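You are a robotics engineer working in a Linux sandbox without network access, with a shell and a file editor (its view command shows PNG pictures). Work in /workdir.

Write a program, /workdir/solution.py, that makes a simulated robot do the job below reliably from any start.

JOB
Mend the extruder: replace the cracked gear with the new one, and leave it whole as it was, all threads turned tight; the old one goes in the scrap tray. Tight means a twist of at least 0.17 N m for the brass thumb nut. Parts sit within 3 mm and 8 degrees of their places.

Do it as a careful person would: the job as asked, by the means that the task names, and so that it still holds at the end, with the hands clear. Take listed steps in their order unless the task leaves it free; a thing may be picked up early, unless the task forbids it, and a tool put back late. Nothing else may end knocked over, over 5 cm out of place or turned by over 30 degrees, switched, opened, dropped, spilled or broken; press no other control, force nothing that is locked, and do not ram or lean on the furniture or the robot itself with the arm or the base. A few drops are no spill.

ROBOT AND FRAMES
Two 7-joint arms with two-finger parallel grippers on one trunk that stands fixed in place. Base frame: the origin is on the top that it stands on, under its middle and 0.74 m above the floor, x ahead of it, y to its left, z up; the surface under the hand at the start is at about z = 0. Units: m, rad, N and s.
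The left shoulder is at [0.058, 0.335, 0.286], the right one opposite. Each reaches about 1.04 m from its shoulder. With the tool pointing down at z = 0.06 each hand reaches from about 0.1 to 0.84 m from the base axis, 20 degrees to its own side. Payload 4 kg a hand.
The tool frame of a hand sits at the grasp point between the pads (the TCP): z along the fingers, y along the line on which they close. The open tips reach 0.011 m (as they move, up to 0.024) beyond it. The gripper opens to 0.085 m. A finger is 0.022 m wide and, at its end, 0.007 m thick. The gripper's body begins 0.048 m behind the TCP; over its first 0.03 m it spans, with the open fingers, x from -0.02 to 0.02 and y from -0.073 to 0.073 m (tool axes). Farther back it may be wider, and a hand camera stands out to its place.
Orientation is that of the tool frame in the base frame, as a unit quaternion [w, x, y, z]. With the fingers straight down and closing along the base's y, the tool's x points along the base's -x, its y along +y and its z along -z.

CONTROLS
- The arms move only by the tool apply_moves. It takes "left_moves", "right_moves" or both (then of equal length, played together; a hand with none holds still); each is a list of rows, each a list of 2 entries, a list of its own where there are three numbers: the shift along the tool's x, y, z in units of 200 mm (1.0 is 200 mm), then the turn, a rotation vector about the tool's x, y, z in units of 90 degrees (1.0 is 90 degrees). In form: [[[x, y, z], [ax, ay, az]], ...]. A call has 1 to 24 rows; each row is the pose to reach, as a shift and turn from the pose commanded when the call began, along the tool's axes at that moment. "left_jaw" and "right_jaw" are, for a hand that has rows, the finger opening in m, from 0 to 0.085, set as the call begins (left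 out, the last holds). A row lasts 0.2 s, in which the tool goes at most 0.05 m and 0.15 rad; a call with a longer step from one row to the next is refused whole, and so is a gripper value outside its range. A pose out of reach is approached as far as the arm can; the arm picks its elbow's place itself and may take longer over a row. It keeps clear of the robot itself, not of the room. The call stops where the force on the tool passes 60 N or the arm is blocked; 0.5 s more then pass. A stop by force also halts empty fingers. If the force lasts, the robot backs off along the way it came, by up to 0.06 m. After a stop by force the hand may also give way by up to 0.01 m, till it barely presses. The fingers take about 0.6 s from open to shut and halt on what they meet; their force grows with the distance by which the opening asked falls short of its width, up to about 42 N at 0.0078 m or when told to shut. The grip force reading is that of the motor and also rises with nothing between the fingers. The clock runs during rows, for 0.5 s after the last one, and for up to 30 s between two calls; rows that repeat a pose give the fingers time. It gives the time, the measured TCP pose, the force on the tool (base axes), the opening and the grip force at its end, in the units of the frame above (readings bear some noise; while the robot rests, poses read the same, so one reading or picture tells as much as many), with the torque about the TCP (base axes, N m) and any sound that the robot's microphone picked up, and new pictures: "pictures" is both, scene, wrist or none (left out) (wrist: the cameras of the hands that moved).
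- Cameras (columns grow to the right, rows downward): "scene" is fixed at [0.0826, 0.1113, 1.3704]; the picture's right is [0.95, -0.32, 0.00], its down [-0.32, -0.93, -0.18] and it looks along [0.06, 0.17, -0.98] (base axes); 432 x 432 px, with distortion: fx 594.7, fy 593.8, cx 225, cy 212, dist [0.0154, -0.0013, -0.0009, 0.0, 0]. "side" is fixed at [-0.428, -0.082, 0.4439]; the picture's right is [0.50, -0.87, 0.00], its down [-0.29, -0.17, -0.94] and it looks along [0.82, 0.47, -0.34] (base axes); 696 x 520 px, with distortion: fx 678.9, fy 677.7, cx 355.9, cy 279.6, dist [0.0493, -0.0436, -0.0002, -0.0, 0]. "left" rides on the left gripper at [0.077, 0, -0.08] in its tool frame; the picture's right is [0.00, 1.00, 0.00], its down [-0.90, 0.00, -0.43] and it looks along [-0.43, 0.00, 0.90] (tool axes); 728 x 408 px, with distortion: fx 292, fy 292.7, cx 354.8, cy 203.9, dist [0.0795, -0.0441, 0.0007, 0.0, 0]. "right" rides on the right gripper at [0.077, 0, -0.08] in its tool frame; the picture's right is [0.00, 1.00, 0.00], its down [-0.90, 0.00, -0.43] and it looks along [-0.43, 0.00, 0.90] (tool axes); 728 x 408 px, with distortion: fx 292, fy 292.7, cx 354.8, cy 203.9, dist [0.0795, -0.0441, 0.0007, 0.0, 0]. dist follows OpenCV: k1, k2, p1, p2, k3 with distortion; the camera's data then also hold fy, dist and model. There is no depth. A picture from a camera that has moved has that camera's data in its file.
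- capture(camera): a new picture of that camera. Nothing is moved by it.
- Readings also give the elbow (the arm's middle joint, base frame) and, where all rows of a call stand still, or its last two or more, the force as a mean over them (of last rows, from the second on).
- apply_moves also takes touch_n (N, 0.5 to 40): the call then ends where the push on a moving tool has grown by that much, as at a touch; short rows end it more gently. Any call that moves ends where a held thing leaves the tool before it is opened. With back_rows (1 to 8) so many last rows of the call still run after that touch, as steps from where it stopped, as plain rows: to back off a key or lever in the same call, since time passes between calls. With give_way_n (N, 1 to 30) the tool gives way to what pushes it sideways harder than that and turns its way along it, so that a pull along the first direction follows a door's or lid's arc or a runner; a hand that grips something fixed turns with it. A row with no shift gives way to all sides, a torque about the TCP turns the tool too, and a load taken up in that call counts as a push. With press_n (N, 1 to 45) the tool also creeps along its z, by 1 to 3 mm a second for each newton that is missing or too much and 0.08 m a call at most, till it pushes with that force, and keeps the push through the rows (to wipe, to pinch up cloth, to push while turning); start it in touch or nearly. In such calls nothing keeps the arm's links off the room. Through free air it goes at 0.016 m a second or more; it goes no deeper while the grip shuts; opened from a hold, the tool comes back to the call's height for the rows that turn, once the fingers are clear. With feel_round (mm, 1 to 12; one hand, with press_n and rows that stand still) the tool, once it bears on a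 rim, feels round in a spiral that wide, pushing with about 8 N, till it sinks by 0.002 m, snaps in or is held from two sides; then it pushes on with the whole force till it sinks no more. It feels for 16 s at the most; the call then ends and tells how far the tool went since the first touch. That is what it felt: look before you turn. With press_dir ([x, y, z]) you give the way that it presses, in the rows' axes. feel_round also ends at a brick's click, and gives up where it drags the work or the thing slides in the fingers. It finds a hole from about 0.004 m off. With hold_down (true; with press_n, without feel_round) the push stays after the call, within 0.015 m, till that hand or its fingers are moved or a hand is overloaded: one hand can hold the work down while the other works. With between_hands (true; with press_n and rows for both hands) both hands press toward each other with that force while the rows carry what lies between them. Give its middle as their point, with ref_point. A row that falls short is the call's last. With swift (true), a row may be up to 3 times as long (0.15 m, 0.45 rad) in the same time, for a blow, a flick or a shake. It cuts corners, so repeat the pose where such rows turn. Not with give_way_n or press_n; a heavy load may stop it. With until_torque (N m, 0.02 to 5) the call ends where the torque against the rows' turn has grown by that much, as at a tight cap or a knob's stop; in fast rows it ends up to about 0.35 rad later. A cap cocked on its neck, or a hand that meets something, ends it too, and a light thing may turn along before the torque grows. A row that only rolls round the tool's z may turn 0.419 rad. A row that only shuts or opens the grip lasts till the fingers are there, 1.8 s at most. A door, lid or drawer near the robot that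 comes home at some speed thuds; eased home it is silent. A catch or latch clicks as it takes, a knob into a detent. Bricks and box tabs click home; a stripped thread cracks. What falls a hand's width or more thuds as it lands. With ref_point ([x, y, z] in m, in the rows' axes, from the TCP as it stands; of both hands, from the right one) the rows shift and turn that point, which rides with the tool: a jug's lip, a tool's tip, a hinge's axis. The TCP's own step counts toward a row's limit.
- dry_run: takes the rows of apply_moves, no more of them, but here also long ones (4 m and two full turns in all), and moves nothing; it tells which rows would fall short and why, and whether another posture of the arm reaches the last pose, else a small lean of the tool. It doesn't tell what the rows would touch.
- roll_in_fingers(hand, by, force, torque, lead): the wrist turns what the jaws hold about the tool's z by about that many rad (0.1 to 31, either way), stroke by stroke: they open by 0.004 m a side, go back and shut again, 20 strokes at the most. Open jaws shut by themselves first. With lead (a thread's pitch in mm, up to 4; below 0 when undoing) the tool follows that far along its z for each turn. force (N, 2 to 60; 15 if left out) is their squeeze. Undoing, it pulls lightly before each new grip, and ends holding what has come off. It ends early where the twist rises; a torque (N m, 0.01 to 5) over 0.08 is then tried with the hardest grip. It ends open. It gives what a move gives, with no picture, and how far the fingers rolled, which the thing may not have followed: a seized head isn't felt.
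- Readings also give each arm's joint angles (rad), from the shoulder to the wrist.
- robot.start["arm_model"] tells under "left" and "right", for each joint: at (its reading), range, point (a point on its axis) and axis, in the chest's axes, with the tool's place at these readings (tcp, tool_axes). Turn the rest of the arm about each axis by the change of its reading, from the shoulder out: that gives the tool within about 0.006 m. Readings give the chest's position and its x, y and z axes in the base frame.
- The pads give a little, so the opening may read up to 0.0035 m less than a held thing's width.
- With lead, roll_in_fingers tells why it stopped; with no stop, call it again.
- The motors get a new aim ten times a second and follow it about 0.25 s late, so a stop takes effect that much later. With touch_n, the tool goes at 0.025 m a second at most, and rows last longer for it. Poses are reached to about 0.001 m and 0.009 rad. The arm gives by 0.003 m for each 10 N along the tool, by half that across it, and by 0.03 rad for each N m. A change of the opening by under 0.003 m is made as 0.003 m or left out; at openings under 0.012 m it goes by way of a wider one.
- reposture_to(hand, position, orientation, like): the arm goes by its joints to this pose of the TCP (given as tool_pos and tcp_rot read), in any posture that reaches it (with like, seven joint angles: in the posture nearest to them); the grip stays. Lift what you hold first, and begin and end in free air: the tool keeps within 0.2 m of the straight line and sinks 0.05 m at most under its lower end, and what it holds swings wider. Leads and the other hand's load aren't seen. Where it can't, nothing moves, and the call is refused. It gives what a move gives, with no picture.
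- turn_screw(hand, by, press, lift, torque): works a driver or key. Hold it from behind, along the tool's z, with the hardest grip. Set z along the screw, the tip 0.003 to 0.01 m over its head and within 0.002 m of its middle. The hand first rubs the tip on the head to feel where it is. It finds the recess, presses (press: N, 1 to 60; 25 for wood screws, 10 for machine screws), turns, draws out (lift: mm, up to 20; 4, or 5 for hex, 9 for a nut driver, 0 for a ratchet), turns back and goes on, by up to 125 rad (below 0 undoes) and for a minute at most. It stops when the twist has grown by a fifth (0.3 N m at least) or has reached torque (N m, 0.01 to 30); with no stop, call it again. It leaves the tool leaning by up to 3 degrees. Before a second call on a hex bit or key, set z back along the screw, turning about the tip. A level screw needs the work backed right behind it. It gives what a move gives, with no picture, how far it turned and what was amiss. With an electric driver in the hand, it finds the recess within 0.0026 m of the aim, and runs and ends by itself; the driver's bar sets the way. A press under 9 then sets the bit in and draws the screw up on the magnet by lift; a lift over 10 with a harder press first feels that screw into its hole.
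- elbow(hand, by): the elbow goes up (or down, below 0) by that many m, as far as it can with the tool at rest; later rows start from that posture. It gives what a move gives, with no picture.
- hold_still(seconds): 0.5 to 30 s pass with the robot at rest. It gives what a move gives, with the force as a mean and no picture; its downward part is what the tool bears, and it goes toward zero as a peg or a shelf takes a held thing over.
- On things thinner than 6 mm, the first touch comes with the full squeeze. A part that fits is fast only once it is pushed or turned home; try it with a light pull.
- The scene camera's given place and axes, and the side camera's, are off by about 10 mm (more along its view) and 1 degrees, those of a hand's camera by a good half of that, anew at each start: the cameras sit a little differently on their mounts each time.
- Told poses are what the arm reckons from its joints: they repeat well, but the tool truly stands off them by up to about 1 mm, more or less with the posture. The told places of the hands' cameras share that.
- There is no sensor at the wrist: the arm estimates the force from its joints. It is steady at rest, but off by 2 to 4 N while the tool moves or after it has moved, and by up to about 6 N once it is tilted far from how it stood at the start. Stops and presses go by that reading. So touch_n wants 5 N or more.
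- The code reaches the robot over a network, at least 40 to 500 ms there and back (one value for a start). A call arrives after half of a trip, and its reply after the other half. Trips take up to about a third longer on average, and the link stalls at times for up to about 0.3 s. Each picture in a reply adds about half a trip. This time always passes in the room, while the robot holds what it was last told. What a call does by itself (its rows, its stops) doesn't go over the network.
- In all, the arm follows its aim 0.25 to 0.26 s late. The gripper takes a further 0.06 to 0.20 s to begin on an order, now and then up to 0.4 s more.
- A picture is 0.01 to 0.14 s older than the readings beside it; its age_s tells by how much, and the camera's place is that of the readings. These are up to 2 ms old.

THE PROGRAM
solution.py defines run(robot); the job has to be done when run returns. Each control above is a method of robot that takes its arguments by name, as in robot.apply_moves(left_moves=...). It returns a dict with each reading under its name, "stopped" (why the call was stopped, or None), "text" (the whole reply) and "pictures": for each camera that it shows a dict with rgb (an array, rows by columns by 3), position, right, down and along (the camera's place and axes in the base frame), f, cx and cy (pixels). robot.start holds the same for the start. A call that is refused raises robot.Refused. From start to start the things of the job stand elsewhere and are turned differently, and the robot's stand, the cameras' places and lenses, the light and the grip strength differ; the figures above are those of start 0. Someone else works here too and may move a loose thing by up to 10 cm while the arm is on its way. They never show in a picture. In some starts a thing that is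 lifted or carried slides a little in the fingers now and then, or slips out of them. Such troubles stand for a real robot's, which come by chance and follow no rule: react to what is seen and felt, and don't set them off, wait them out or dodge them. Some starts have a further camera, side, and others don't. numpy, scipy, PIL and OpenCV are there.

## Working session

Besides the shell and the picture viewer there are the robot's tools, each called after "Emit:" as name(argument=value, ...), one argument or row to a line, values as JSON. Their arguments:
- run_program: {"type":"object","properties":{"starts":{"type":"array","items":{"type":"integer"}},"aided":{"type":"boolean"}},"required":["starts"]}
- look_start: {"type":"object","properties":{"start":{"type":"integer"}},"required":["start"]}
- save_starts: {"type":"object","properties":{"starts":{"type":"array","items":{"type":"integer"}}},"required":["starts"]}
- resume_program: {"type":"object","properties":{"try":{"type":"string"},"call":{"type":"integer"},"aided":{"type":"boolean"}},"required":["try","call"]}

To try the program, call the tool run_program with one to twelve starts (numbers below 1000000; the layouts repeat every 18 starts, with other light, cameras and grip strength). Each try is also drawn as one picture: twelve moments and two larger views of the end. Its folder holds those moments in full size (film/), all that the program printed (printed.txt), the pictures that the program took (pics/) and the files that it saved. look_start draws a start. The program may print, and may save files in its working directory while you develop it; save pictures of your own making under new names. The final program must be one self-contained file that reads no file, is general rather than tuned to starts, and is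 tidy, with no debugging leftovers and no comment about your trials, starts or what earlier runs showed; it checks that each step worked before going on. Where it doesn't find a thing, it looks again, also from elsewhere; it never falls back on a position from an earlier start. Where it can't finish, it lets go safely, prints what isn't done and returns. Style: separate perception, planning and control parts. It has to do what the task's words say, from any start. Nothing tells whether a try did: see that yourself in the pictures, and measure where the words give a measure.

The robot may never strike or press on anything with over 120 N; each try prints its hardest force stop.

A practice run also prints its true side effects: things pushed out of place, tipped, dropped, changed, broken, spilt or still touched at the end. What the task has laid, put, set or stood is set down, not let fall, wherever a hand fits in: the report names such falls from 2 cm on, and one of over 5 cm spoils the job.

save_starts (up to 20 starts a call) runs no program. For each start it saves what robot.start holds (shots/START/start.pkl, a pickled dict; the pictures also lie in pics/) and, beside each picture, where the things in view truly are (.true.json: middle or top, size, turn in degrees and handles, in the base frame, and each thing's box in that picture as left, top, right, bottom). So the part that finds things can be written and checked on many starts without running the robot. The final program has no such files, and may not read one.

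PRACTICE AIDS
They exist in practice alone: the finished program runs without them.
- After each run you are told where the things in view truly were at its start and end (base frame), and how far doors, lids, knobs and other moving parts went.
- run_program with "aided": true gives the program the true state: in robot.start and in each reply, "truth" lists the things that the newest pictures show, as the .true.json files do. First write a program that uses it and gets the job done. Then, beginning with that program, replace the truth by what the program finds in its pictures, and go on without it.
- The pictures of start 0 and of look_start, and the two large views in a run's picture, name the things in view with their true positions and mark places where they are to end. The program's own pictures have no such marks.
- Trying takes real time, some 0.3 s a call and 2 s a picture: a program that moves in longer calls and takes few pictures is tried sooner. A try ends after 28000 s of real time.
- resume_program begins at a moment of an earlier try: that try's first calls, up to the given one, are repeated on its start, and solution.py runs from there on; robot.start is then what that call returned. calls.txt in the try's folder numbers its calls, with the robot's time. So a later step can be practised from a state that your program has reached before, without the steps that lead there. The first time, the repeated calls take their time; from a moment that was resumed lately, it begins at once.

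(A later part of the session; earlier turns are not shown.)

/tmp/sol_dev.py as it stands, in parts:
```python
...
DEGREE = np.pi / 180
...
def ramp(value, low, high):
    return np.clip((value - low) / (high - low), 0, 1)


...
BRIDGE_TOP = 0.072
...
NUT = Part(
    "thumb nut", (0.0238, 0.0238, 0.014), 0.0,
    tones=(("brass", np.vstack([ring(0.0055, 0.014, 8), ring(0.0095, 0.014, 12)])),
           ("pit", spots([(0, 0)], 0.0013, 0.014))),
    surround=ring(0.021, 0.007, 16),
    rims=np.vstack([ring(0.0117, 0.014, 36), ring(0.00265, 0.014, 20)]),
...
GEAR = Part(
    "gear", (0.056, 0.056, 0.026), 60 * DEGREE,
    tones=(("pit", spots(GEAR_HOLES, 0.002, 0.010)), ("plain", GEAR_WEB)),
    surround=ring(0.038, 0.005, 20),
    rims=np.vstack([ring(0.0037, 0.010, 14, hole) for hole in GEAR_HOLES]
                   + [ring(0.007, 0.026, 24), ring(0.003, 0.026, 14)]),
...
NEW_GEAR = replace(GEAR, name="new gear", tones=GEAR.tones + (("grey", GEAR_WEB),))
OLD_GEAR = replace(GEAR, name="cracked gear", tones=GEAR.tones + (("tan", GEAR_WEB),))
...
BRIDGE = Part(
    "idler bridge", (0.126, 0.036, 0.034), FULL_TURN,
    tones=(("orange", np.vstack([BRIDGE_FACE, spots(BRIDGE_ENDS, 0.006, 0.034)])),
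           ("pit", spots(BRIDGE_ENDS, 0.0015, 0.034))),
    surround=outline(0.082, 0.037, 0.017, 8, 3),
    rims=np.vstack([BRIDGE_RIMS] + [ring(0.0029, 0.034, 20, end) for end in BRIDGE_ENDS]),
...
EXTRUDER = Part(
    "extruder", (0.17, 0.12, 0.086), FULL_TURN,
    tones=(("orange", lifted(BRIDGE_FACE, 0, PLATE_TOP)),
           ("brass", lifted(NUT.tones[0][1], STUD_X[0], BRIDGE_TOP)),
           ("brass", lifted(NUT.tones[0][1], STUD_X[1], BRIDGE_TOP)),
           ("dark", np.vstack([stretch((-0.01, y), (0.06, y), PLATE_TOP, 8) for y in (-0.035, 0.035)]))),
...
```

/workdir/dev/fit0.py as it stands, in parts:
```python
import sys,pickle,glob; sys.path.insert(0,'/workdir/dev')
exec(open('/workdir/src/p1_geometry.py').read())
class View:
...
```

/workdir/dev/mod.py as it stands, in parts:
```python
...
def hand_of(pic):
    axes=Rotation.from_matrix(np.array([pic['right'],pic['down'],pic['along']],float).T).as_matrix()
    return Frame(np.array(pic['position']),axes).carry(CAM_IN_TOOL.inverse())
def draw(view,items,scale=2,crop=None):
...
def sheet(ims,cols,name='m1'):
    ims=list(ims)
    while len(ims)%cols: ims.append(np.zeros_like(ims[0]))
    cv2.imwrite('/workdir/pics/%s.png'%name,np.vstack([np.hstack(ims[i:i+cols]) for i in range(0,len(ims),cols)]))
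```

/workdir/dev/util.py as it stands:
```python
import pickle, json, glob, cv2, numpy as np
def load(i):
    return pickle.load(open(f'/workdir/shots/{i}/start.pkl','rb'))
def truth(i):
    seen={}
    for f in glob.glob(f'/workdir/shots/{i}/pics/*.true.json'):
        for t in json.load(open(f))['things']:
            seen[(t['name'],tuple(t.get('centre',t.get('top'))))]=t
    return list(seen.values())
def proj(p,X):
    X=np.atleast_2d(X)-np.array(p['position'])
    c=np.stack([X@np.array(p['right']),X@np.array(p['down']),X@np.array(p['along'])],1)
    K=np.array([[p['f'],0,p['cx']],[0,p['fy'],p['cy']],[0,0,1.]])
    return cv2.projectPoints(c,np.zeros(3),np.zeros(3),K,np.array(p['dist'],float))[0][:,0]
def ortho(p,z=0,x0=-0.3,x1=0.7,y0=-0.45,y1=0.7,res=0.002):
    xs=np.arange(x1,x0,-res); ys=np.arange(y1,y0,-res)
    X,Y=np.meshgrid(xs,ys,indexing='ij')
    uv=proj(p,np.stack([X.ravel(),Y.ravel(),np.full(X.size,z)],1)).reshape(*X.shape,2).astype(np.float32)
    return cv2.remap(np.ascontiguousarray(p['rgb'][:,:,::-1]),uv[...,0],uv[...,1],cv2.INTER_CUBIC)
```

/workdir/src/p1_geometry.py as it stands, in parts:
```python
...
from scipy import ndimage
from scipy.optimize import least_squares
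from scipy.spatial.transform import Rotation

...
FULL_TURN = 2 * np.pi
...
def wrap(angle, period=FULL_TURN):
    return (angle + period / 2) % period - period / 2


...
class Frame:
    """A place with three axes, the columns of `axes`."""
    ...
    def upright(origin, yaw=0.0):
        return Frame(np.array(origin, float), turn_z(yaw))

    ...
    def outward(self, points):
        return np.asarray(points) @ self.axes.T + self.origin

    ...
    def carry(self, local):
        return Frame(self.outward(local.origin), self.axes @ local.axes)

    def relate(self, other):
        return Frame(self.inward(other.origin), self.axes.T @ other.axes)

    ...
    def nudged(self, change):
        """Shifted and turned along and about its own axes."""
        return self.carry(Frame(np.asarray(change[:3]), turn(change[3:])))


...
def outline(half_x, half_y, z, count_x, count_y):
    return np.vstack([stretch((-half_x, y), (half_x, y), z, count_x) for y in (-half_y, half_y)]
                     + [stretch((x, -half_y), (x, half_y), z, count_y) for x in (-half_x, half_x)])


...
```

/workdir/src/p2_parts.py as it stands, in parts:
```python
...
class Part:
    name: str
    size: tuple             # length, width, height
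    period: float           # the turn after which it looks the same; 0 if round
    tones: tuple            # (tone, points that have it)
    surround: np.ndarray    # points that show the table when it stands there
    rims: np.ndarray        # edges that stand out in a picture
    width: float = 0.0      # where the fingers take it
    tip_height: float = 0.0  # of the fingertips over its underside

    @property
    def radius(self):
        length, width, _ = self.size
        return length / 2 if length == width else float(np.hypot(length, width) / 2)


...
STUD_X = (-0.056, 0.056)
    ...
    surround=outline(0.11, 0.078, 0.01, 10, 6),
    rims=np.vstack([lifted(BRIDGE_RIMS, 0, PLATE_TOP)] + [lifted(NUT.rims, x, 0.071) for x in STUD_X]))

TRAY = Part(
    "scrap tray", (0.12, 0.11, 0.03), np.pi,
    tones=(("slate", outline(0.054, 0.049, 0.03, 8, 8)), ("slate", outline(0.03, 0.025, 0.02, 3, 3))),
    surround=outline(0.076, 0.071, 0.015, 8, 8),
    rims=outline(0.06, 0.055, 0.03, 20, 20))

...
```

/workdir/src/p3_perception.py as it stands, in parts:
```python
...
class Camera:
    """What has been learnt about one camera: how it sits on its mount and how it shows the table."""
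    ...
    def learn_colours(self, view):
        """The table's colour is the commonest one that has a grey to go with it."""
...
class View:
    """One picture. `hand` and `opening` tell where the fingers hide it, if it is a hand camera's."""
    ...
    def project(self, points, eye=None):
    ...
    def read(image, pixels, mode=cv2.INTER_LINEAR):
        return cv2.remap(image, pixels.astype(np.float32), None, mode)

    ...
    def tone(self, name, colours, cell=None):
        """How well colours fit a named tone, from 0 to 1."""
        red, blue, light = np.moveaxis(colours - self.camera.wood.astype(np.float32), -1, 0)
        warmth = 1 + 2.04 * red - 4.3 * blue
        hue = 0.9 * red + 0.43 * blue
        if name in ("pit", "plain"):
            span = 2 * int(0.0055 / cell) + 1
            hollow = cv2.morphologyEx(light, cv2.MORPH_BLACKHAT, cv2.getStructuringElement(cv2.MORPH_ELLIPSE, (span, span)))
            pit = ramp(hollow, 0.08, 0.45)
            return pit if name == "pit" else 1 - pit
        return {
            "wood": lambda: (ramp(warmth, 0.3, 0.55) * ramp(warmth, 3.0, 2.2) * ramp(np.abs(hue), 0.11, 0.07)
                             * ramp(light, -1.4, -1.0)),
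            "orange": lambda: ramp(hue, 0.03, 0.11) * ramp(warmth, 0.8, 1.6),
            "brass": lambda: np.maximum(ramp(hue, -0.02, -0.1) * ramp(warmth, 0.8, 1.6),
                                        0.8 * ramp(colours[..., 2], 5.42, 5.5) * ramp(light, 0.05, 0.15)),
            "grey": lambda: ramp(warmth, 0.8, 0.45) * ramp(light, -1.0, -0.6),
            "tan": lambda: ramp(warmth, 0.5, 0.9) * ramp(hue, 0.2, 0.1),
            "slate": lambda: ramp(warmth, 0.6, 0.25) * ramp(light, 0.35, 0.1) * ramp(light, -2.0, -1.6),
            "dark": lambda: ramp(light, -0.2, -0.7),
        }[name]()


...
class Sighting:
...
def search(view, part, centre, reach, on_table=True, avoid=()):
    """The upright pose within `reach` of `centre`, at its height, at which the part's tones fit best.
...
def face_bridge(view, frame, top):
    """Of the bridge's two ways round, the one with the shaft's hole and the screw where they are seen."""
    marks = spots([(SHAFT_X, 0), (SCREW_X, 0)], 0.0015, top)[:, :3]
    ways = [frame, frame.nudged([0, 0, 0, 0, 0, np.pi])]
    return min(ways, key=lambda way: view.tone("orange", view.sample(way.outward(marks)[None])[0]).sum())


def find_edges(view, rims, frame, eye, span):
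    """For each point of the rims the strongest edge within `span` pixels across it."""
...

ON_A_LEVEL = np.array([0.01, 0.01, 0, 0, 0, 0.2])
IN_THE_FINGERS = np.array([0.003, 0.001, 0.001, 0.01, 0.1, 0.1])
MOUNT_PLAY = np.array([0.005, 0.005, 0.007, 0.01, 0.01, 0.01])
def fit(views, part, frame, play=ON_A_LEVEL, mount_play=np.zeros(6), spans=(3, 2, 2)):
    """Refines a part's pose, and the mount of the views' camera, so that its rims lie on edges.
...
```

View /workdir/pics/m1.png

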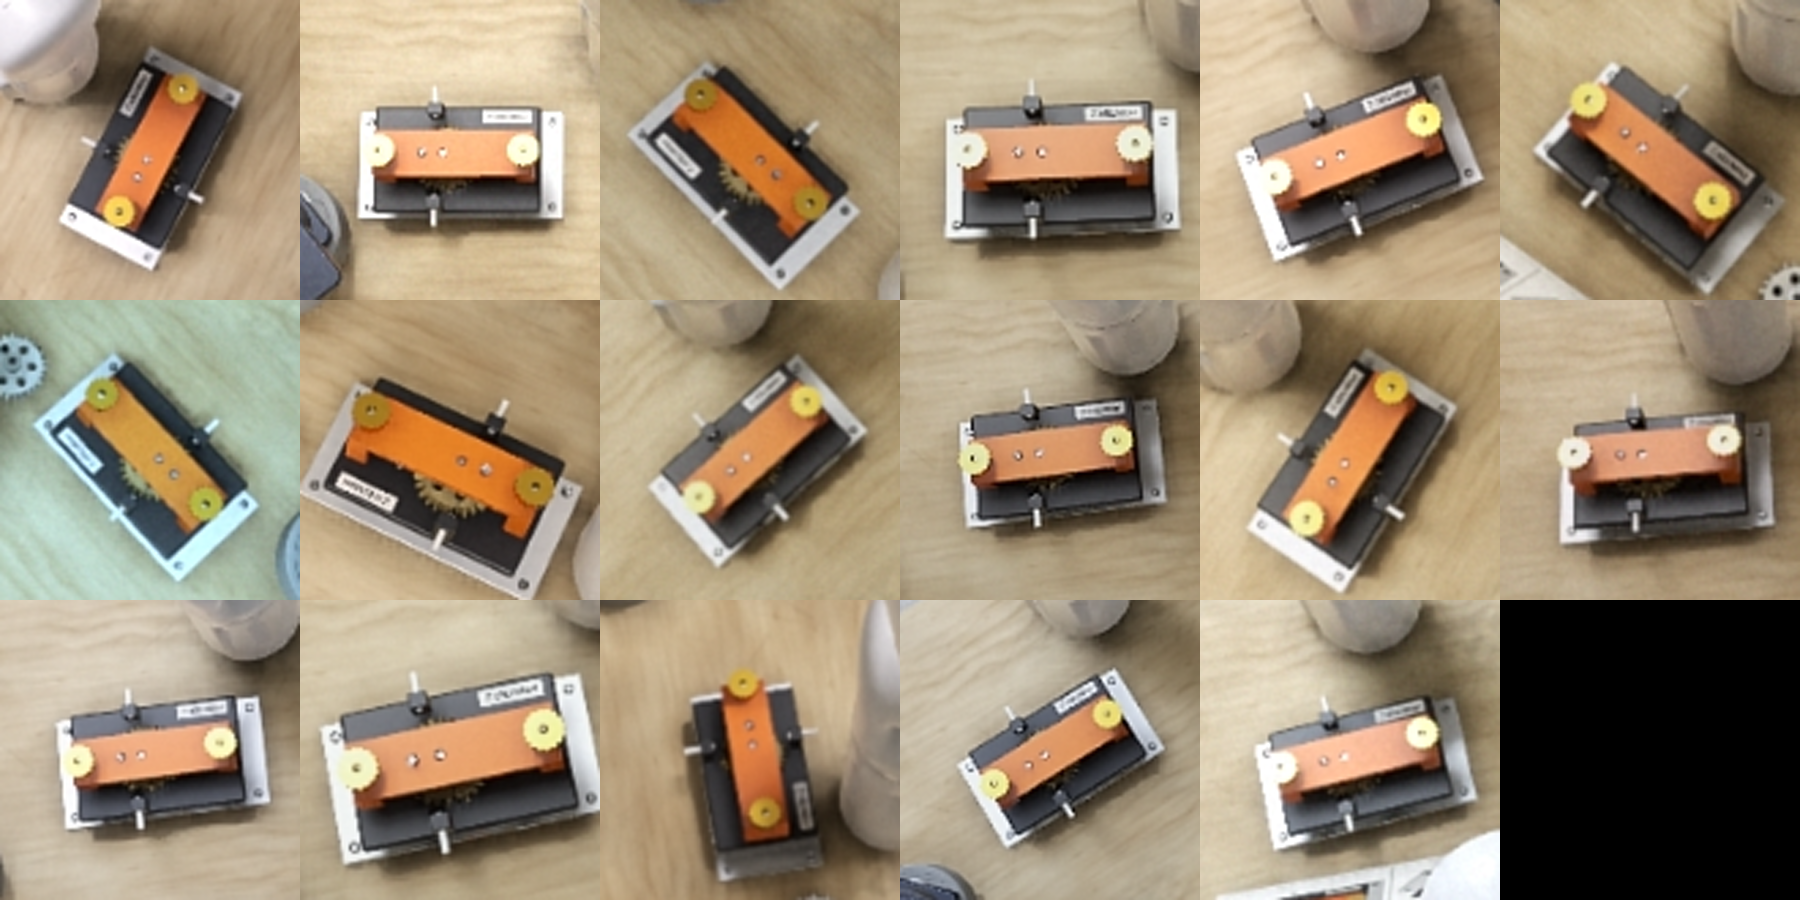

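```bash
cd /workdir; python - <<'E'
s=open('src/p3_perception.py').read()
a=s.index('            "orange": lambda'); b=s.index('            "grey": lambda')
s=s[:a]+'''            "orange": lambda: ramp(redness, 0.04, 0.11) * ramp(warmth, 0.7, 1.3),
            "brass": lambda: np.maximum(ramp(redness, -0.01, -0.07) * ramp(warmth, 0.7, 1.3),
                                        0.8 * ramp(light, glare - 0.08, glare)),
'''+s[b:]
s=s.replace('''        if name in ("pit", "plain"):''','''        redness = hue + 0.025 * (warmth - 1)
        glare = min(0.24, 5.56 - float(self.camera.wood[2]))
        if name in ("pit", "plain"):''')
s=s.replace("ramp(light, -0.2, -0.7)","ramp(light, -0.15, -0.45)")
open('src/p3_perception.py','w').write(s)
E
cd dev; cat > t4.py <<'E'
from mod import *
cam=Camera()
def gv(run,n,w=0.085):
    r=pickle.load(open(glob.glob(f'/workdir/runs/{run}_*/{n}.pkl')[0],'rb')); p=r['pictures']['right']
    v=View(p,cam,hand_of(p),w); v.truth=r.get('truth',[]); return v
V=[gv('003',n) for n in ('a1','a2','a3','a4')]
cam.learn_colours(V[0]); print(cam.wood)
for v in V:
    t0=time.time(); r=search(v,EXTRUDER,np.array([0.13,0.225,0]),0.06); f=face_bridge(v,r.frame,BRIDGE_TOP)
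    r2=fit([v],EXTRUDER,f,play=np.array([.01,.01,.01,.02,.02,.1]),spans=(10,6,3,2))
    print(round(r.score,2),f.origin.round(4),round(f.yaw/DEGREE,1),'->',round(r2.score,2),r2.frame.origin.round(4),round(r2.frame.yaw/DEGREE,1),round(time.time()-t0,1))
r=fit(V,EXTRUDER,f,mount_play=MOUNT_PLAY,spans=(14,10,6,3,2,2)); print(r.score,r.frame.origin,r.frame.yaw/DEGREE,cam.mount*1000)
ims=[draw(gv('003','a4'),[(EXTRUDER,r.frame)],1)]
def tt(v,name): return [np.array(t['centre']) for t in v.truth if t['name']==name]
def test(run,n,w,part,name,h,on_table=True,reach=0.12,k=0,play=ON_A_LEVEL):
    v=gv(run,n,w)
    c=sorted(tt(v,name),key=lambda c:np.linalg.norm(c-v.hand.origin))[k]; c0=c-[0,0,h/2]
    t0=time.time(); s=search(v,part,c0+[0.3*reach,0.2*reach,0],reach,on_table); f=s.frame
    s2=search(v,part,c0+[0.3*reach,0.2*reach,0],reach,on_table,avoid=[(f.origin,part.radius)])
    if part is BRIDGE: f=face_bridge(v,f,0.034)
    r=fit([v],part,f,play)
    print(n,part.name,'search %.2f (2nd %.2f)'%(s.score,s2.score),((f.origin-c0)*1000).round(1),'fit %.2f'%r.score,((r.frame.origin-c0)*1000).round(1),'yaw %.1f tilt %.1f'%(r.frame.yaw/DEGREE,r.frame.tilt/DEGREE),[t['yaw'] for t in v.truth if t['name']==name],'%.1fs'%(time.time()-t0))
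    ims.append(draw(v,[(part,r.frame)],1))
test('011','d2',0.036,NUT,'brass thumb nut',.014)
test('011','d6',0.05,NUT,'brass thumb nut',.014)
test('011','d12',0.05,BRIDGE,'idler bridge',.034)
test('012','g2',0.026,OLD_GEAR,'cracked gear',.026)
test('012','g5',0.026,NEW_GEAR,'gear',.026)
test('011','d13',0.026,NEW_GEAR,'gear',.026)
test('011','d13',0.026,OLD_GEAR,'cracked gear',.026,False,0.02)
test('006','b3',0.024,NUT,'brass thumb nut',.014,False,0.01,play=IN_THE_FINGERS)
test('011','d9',0.036,BRIDGE,'idler bridge',.034,False,0.01,play=IN_THE_FINGERS)
test('012','g0',0.014,GEAR,'cracked gear',.026,False,0.01,play=IN_THE_FINGERS)
test('012','g7',0.014,GEAR,'gear',.026,False,0.01,play=IN_THE_FINGERS)
sheet([cv2.resize(i,None,fx=.88,fy=.88,interpolation=cv2.INTER_AREA) for i in ims],3)
E
python t4.py
```

```text
[ 0.09772265 -0.19085385  5.084167  ]
0.75 [0.1113 0.2146 0.    ] -135.3 -> 0.69 [0.1127 0.2179 0.0084] -136.6 0.2
0.88 [0.1134 0.2156 0.    ] -135.3 -> 0.72 [0.1172 0.2187 0.0081] -136.6 0.1
0.67 [0.1134 0.2136 0.    ] -135.3 -> 0.64 [0.1161 0.2173 0.0068] -136.6 0.2
0.77 [0.1134 0.2146 0.    ] -135.3 -> 0.63 [0.1165 0.2183 0.0075] -136.6 0.1
0.6309523809523809 [0.11432081 0.21588324 0.        ] -141.66648327936267 [  5.12816803  -0.98820359   7.17064679  -3.34972378 -31.96079027
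  82.23367948]
d2 thumb nut search 1.00 (2nd 0.36) [2.9 3.5 0. ] fit 0.61 [2.9 3.5 0. ] yaw 0.0 tilt 0.0 [-137.0, 45.0] 0.7s
d6 thumb nut search 1.00 (2nd 1.00) [-54.9 -28.8   0. ] fit 0.82 [-54.9 -28.7   0. ] yaw 0.0 tilt 0.0 [-74.0, 45.0] 0.4s
d12 idler bridge search 0.95 (2nd 0.37) [-0.7  4.3  0. ] fit 0.74 [-0.7  4.1  0. ] yaw -141.6 tilt 0.0 [-137.0] 0.2s
g2 cracked gear search 1.00 (2nd 0.44) [3.7 1.1 0. ] fit 0.75 [4.  0.5 0. ] yaw 37.8 tilt 0.0 [-137.0] 0.4s
g5 new gear search 1.00 (2nd 0.16) [3.9 0.9 0. ] fit 0.69 [4.4 0.6 0. ] yaw 30.6 tilt 0.0 [35.0] 0.4s
d13 new gear search 0.83 (2nd 0.19) [18.2 -8.4  0. ] fit 0.63 [17.7 -8.8  0. ] yaw 30.6 tilt 0.0 [35.0] 0.4s
d13 cracked gear search 0.87 (2nd 0.00) [3.8 2.  0. ] fit 0.70 [4.6 1.  0. ] yaw 38.4 tilt 0.0 [-137.0] 0.1s
b3 thumb nut search 0.84 (2nd 0.16) [ 4.  -1.9  0. ] fit 0.67 [ 5.  -1.7 -0.1] yaw 1.2 tilt 3.7 [-137.0, -28.0] 0.0s
d9 idler bridge search 0.86 (2nd 0.00) [0.4 4.6 0. ] fit 0.75 [-0.6  4.4 -0.9] yaw -141.7 tilt 0.2 [-137.0] 0.0s
g0 gear search 0.46 (2nd 0.00) [4.4 1.6 0. ] fit 0.44 [ 4.2  2.2 -1.5] yaw 37.5 tilt 2.7 [-137.0] 0.0s
g7 gear search 0.44 (2nd 0.00) [9.7 6.2 0. ] fit 0.27 [10.3  5.6  0.4] yaw 4.4 tilt 4.6 [36.0] 0.0s
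```

View /workdir/pics/m1.png

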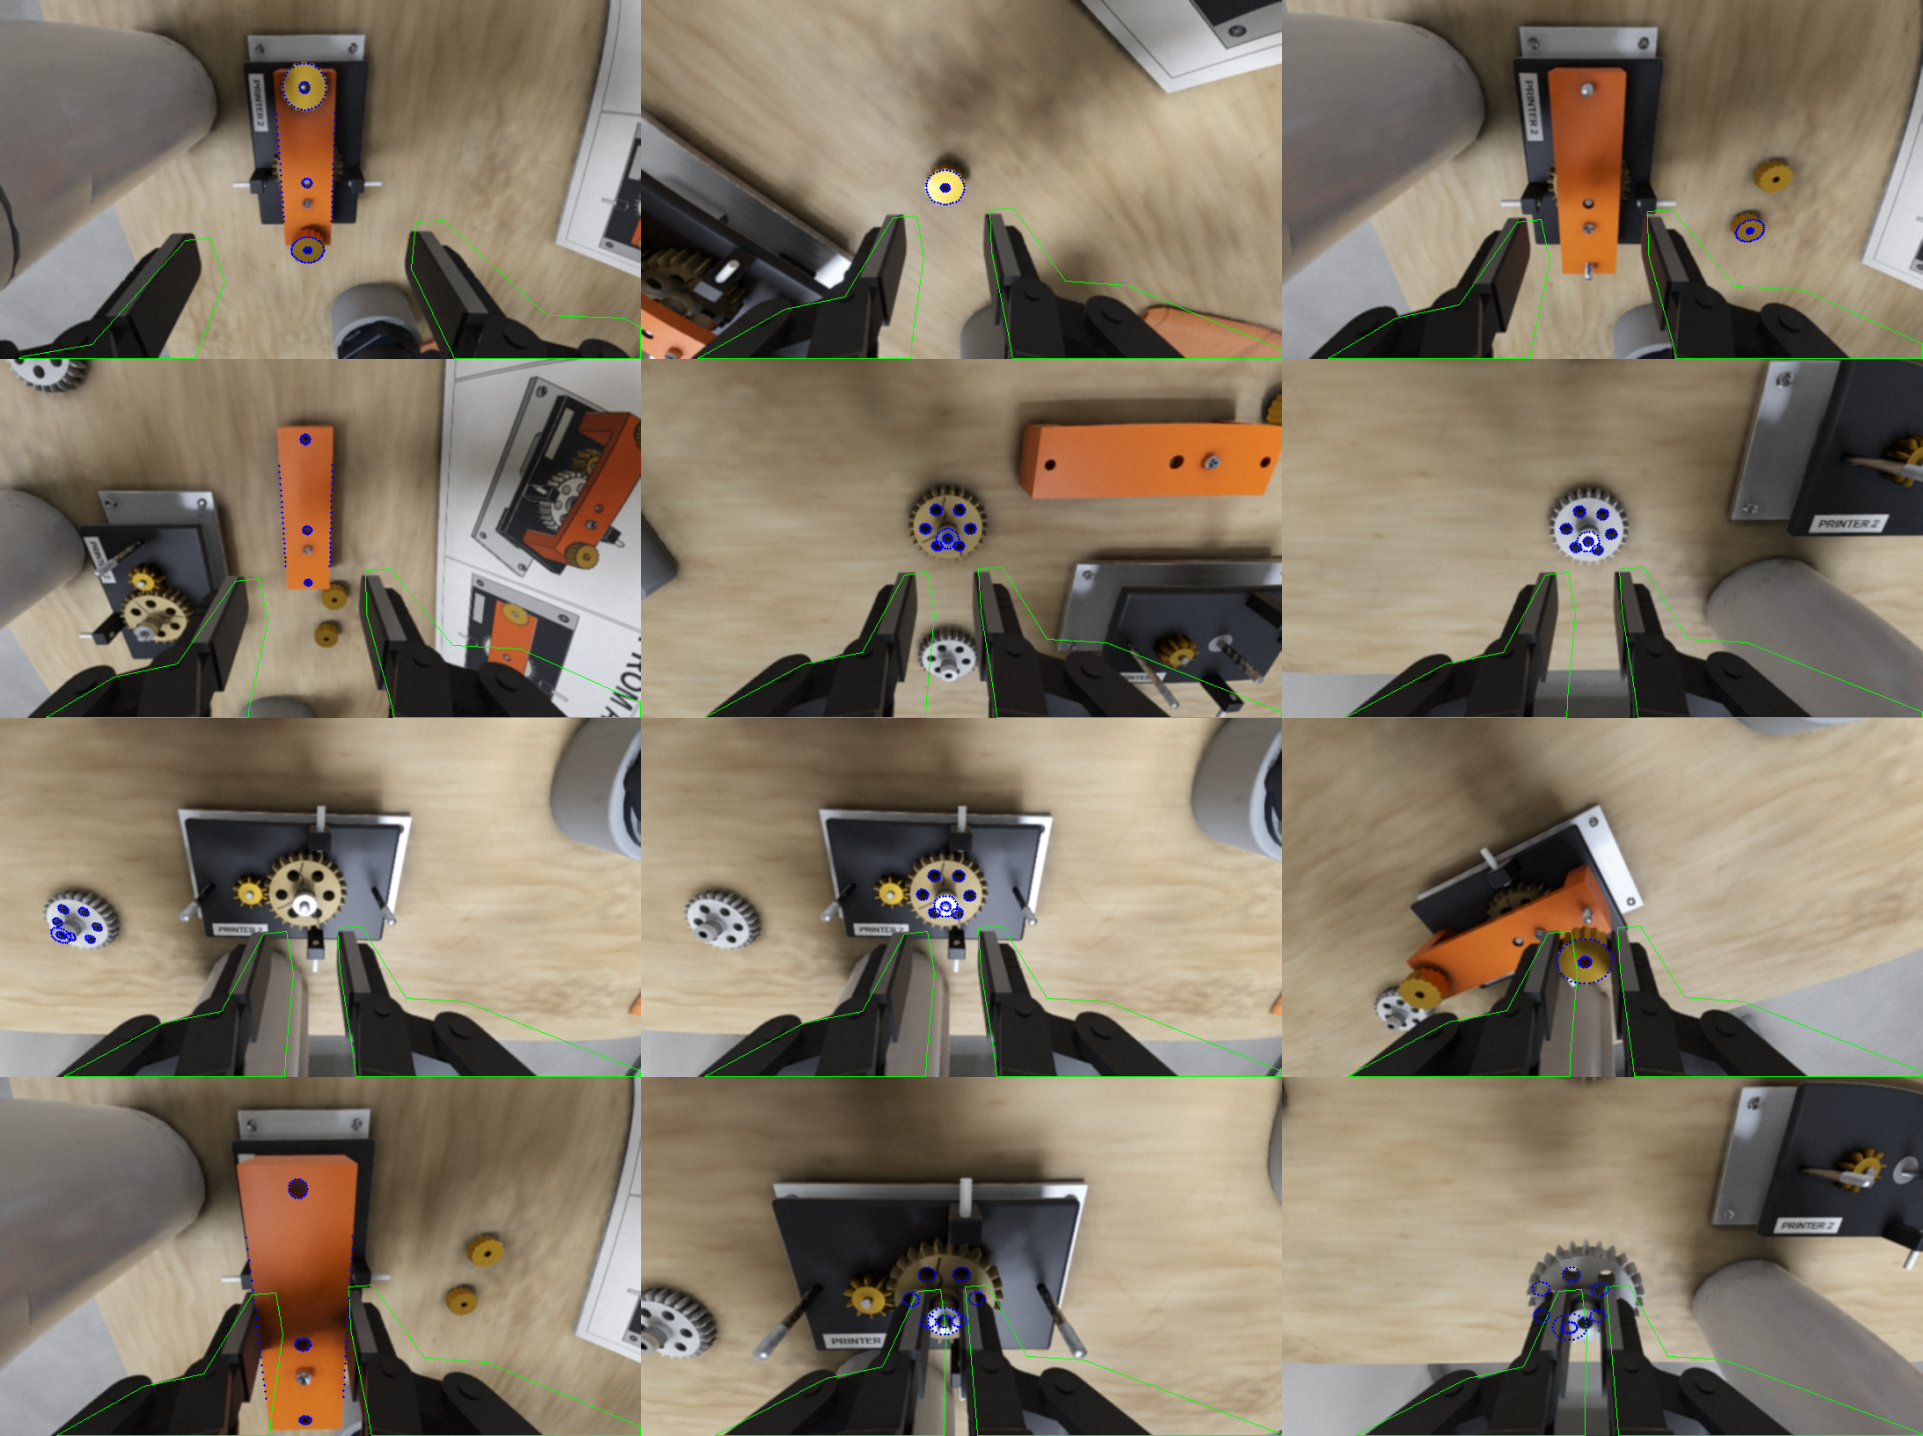

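```bash
cd /workdir; python - <<'E'
s=open('src/p3_perception.py').read()
a=s.index('ON_A_LEVEL = ')
s=s[:a]+'''# How far a thing may be expected to shift along and turn about its own axes.
ON_A_LEVEL = np.array([0.01, 0.01, 0, 0, 0, 0.2])
IN_THE_AIR = np.array([0.01, 0.01, 0.01, 0.03, 0.03, 0.2])
MOUNT_PLAY = np.array([0.005, 0.005, 0.007, 0.01, 0.01, 0.01])


def settle(misses, values, scatter, outlier):
    """Robust least squares on pixel misses, with a unit prior on each value."""
    for _ in range(5):
        miss = misses(values)
        slopes = np.array([(misses(values + step) - miss) / 1e-4 for step in 1e-4 * np.eye(len(values))])
        weighted = slopes / (1 + (miss / outlier) ** 2) / scatter ** 2
        values = values - np.linalg.solve(weighted @ slopes.T + np.eye(len(values)), weighted @ miss + values)
    return values


def edge_misses(view, part, frame, eye, edges):
    pixels, across, found, _ = edges
    return ((view.project(frame.outward(part.rims[:, :3]), eye) - pixels) * across).sum(1)[found]


def fit(view, part, frame, play=ON_A_LEVEL, spans=(3, 2, 2), pivot=None):
    """Refines a part's pose so that its rims lie on edges; `play` is along the axes of `pivot`.

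    The score is the share of the rims in sight that ends on an edge."""
    free, eye, pivot = np.flatnonzero(play), view.eye, pivot or frame
    local = pivot.relate(frame)

    def pose(values):
        return pivot.nudged(np.bincount(free, values, 6) * play).carry(local)

    values = np.zeros(len(free))
    for span in spans:
        edges = find_edges(view, part.rims, pose(values), eye, span)
        values = settle(lambda v: edge_misses(view, part, pose(v), eye, edges), values, 1.5, span / 4)
    close = (np.abs(edge_misses(view, part, pose(values), eye, edges)) < 0.8).sum()
    return Sighting(pose(values), close / max(edges[3].sum(), 0.4 * len(part.rims)))


def locate(view, part, centre, reach, on_table=True, avoid=()):
    """A part's pose from a hand camera's picture, or None."""
    rough = search(view, part, centre, reach, on_table, avoid)
    if rough.score < part.doubt:
        return None
    frame = rough.frame
    if part.period == FULL_TURN:
        frame = face_bridge(view, frame, BRIDGE_TOP if part is EXTRUDER else part.size[2])
    if view.camera.calibrated:
        fine = fit(view, part, frame, spans=(4, 3, 2, 2))
    else:
        fine = fit(view, part, frame, IN_THE_AIR, (10, 6, 3, 2) if part.radius > 0.05 else (4, 3, 2, 2))
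    return fine if fine.score > 0.4 else None


def calibrate(views, part, sightings, level):
    """Finds how the camera sits on its mount from views of one upright part, and returns that part's pose."""
    camera, first = views[0].camera, sightings[0].frame
    start = Frame.upright([*first.origin[:2], level], first.yaw)
    edges = []
    for view, sighting in zip(views, sightings):
        frame = sighting.frame
        surplus = frame.yaw - start.yaw - wrap(frame.yaw - start.yaw, part.period or 1e-9)
        edges.append(find_edges(view, part.rims, frame.nudged([0, 0, 0, 0, 0, -surplus]), view.eye, 2))

    def unpack(values):
        return start.nudged(np.bincount([0, 1, 5], values[:3], 6) * 2 * ON_A_LEVEL), values[3:] * MOUNT_PLAY

    def misses(values):
        frame, mount = unpack(values)
        return np.concatenate([edge_misses(view, part, frame, view.told.nudged(mount), found)
                               for view, found in zip(views, edges)])

    values = np.zeros(9)
    for outlier in (30, 3, 1):
        values = settle(misses, values, 2.5, outlier)
    if np.median(np.abs(misses(values))) > 1.5:
        return None
    frame, camera.mount = unpack(values)
    camera.calibrated = True
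    return frame


'''
open('src/p3_perception.py','w').write(s)
s=open('src/p1_geometry.py').read().replace("from scipy.optimize import least_squares\n","")
open('src/p1_geometry.py','w').write(s)
s=open('src/p2_parts.py').read()
s=s.replace('''    width: float = 0.0      # where''','''    doubt: float = 0.45     # a search's score under which it isn't there
    width: float = 0.0      # where''')
s=s.replace('''for x in STUD_X]))

TRAY''','''for x in STUD_X]),
    doubt=0.15)

TRAY''')
s=s.replace("    rims=outline(0.06, 0.055, 0.03, 20, 20))","    rims=outline(0.06, 0.055, 0.03, 20, 20), doubt=0.7)")
open('src/p2_parts.py','w').write(s)
s=open('dev/t4.py').read()
a=s.index('for v in V:'); b=s.index("ims=[draw")
s=s[:a]+'''S=[locate(v,EXTRUDER,np.array([0.13,0.225,0]),0.06) for v in V]
print([(round(s.score,2),s.frame.origin.round(4)) for s in S])
t0=time.time(); f=calibrate(V,EXTRUDER,S,0.0); print(f.origin,f.yaw/DEGREE,cam.mount*1000,time.time()-t0); r=Sighting(f,1)
'''+s[b:]
s=s.replace("r=fit([v],part,f,play)","r=fit(v,part,f,play)").replace("IN_THE_FINGERS","np.array([.003,.003,.001,.1,.1,.1])")
s=s.replace("    if part is BRIDGE:","    if n=='g7': f=Frame.upright(c0,36*DEGREE)\n    if part is BRIDGE:")
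open('dev/t4.py','w').write(s)
E
cd dev; python t4.py
```

```text
[ 0.09772265 -0.19085385  5.084167  ]
[(np.float64(0.65), array([0.1115, 0.2162, 0.0068])), (np.float64(0.74), array([0.1166, 0.2181, 0.0075])), (np.float64(0.63), array([0.1163, 0.217 , 0.0067])), (np.float64(0.64), array([0.1163, 0.2178, 0.0071]))]
[0.1155679 0.2114936 0.       ] -136.609903125326 [ 3.0177862   0.53902033  7.81753482 -2.16485913  4.81618685  2.71943112] 0.04142427444458008
d2 thumb nut search 1.00 (2nd 0.33) [ 0.8 -0.5  0. ] fit 0.62 [ 0.8 -0.5  0. ] yaw -0.0 tilt 0.0 [-137.0, 45.0] 0.8s
d6 thumb nut search 1.00 (2nd 1.00) [0.9 0.2 0. ] fit 0.71 [1.  0.3 0. ] yaw -0.0 tilt 0.0 [-74.0, 45.0] 0.3s
d12 idler bridge search 0.95 (2nd 0.32) [ 0.6 -0.2  0. ] fit 0.73 [ 0.5 -0.1  0. ] yaw -136.5 tilt 0.0 [-137.0] 0.2s
g2 cracked gear search 1.00 (2nd 0.44) [-0.8  0.   0. ] fit 0.75 [-0.2 -0.7  0. ] yaw 42.9 tilt 0.0 [-137.0] 0.4s
g5 new gear search 1.00 (2nd 0.16) [-0.6 -0.2  0. ] fit 0.78 [ 0.1 -0.7  0. ] yaw 35.6 tilt 0.0 [35.0] 0.4s
d13 new gear search 0.83 (2nd 0.19) [-0.2  0.4  0. ] fit 0.62 [-0.7 -0.1  0. ] yaw 35.5 tilt 0.0 [35.0] 0.4s
d13 cracked gear search 0.87 (2nd 0.00) [-0.7  0.2 -0. ] fit 0.68 [ 0.3 -0.3 -0. ] yaw 43.4 tilt 0.0 [-137.0] 0.1s
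b3 thumb nut search 0.94 (2nd 0.19) [-0.5 -1.1  0. ] fit 0.68 [-0.4 -1.4 -0. ] yaw 0.0 tilt 1.2 [-137.0, -28.0] 0.0s
d9 idler bridge search 0.95 (2nd 0.00) [1.  0.7 0. ] fit 0.77 [ 0.8  0.  -0.7] yaw -136.7 tilt 0.4 [-137.0] 0.0s
g0 gear search 0.47 (2nd 0.00) [6.2 8.3 0. ] fit 0.27 [6.5 9.  0. ] yaw 57.1 tilt 1.1 [-137.0] 0.0s
g7 gear search 0.45 (2nd 0.00) [0. 0. 0.] fit 0.55 [ 0.1 -0.4 -0. ] yaw 35.9 tilt 1.5 [36.0] 0.0s
```

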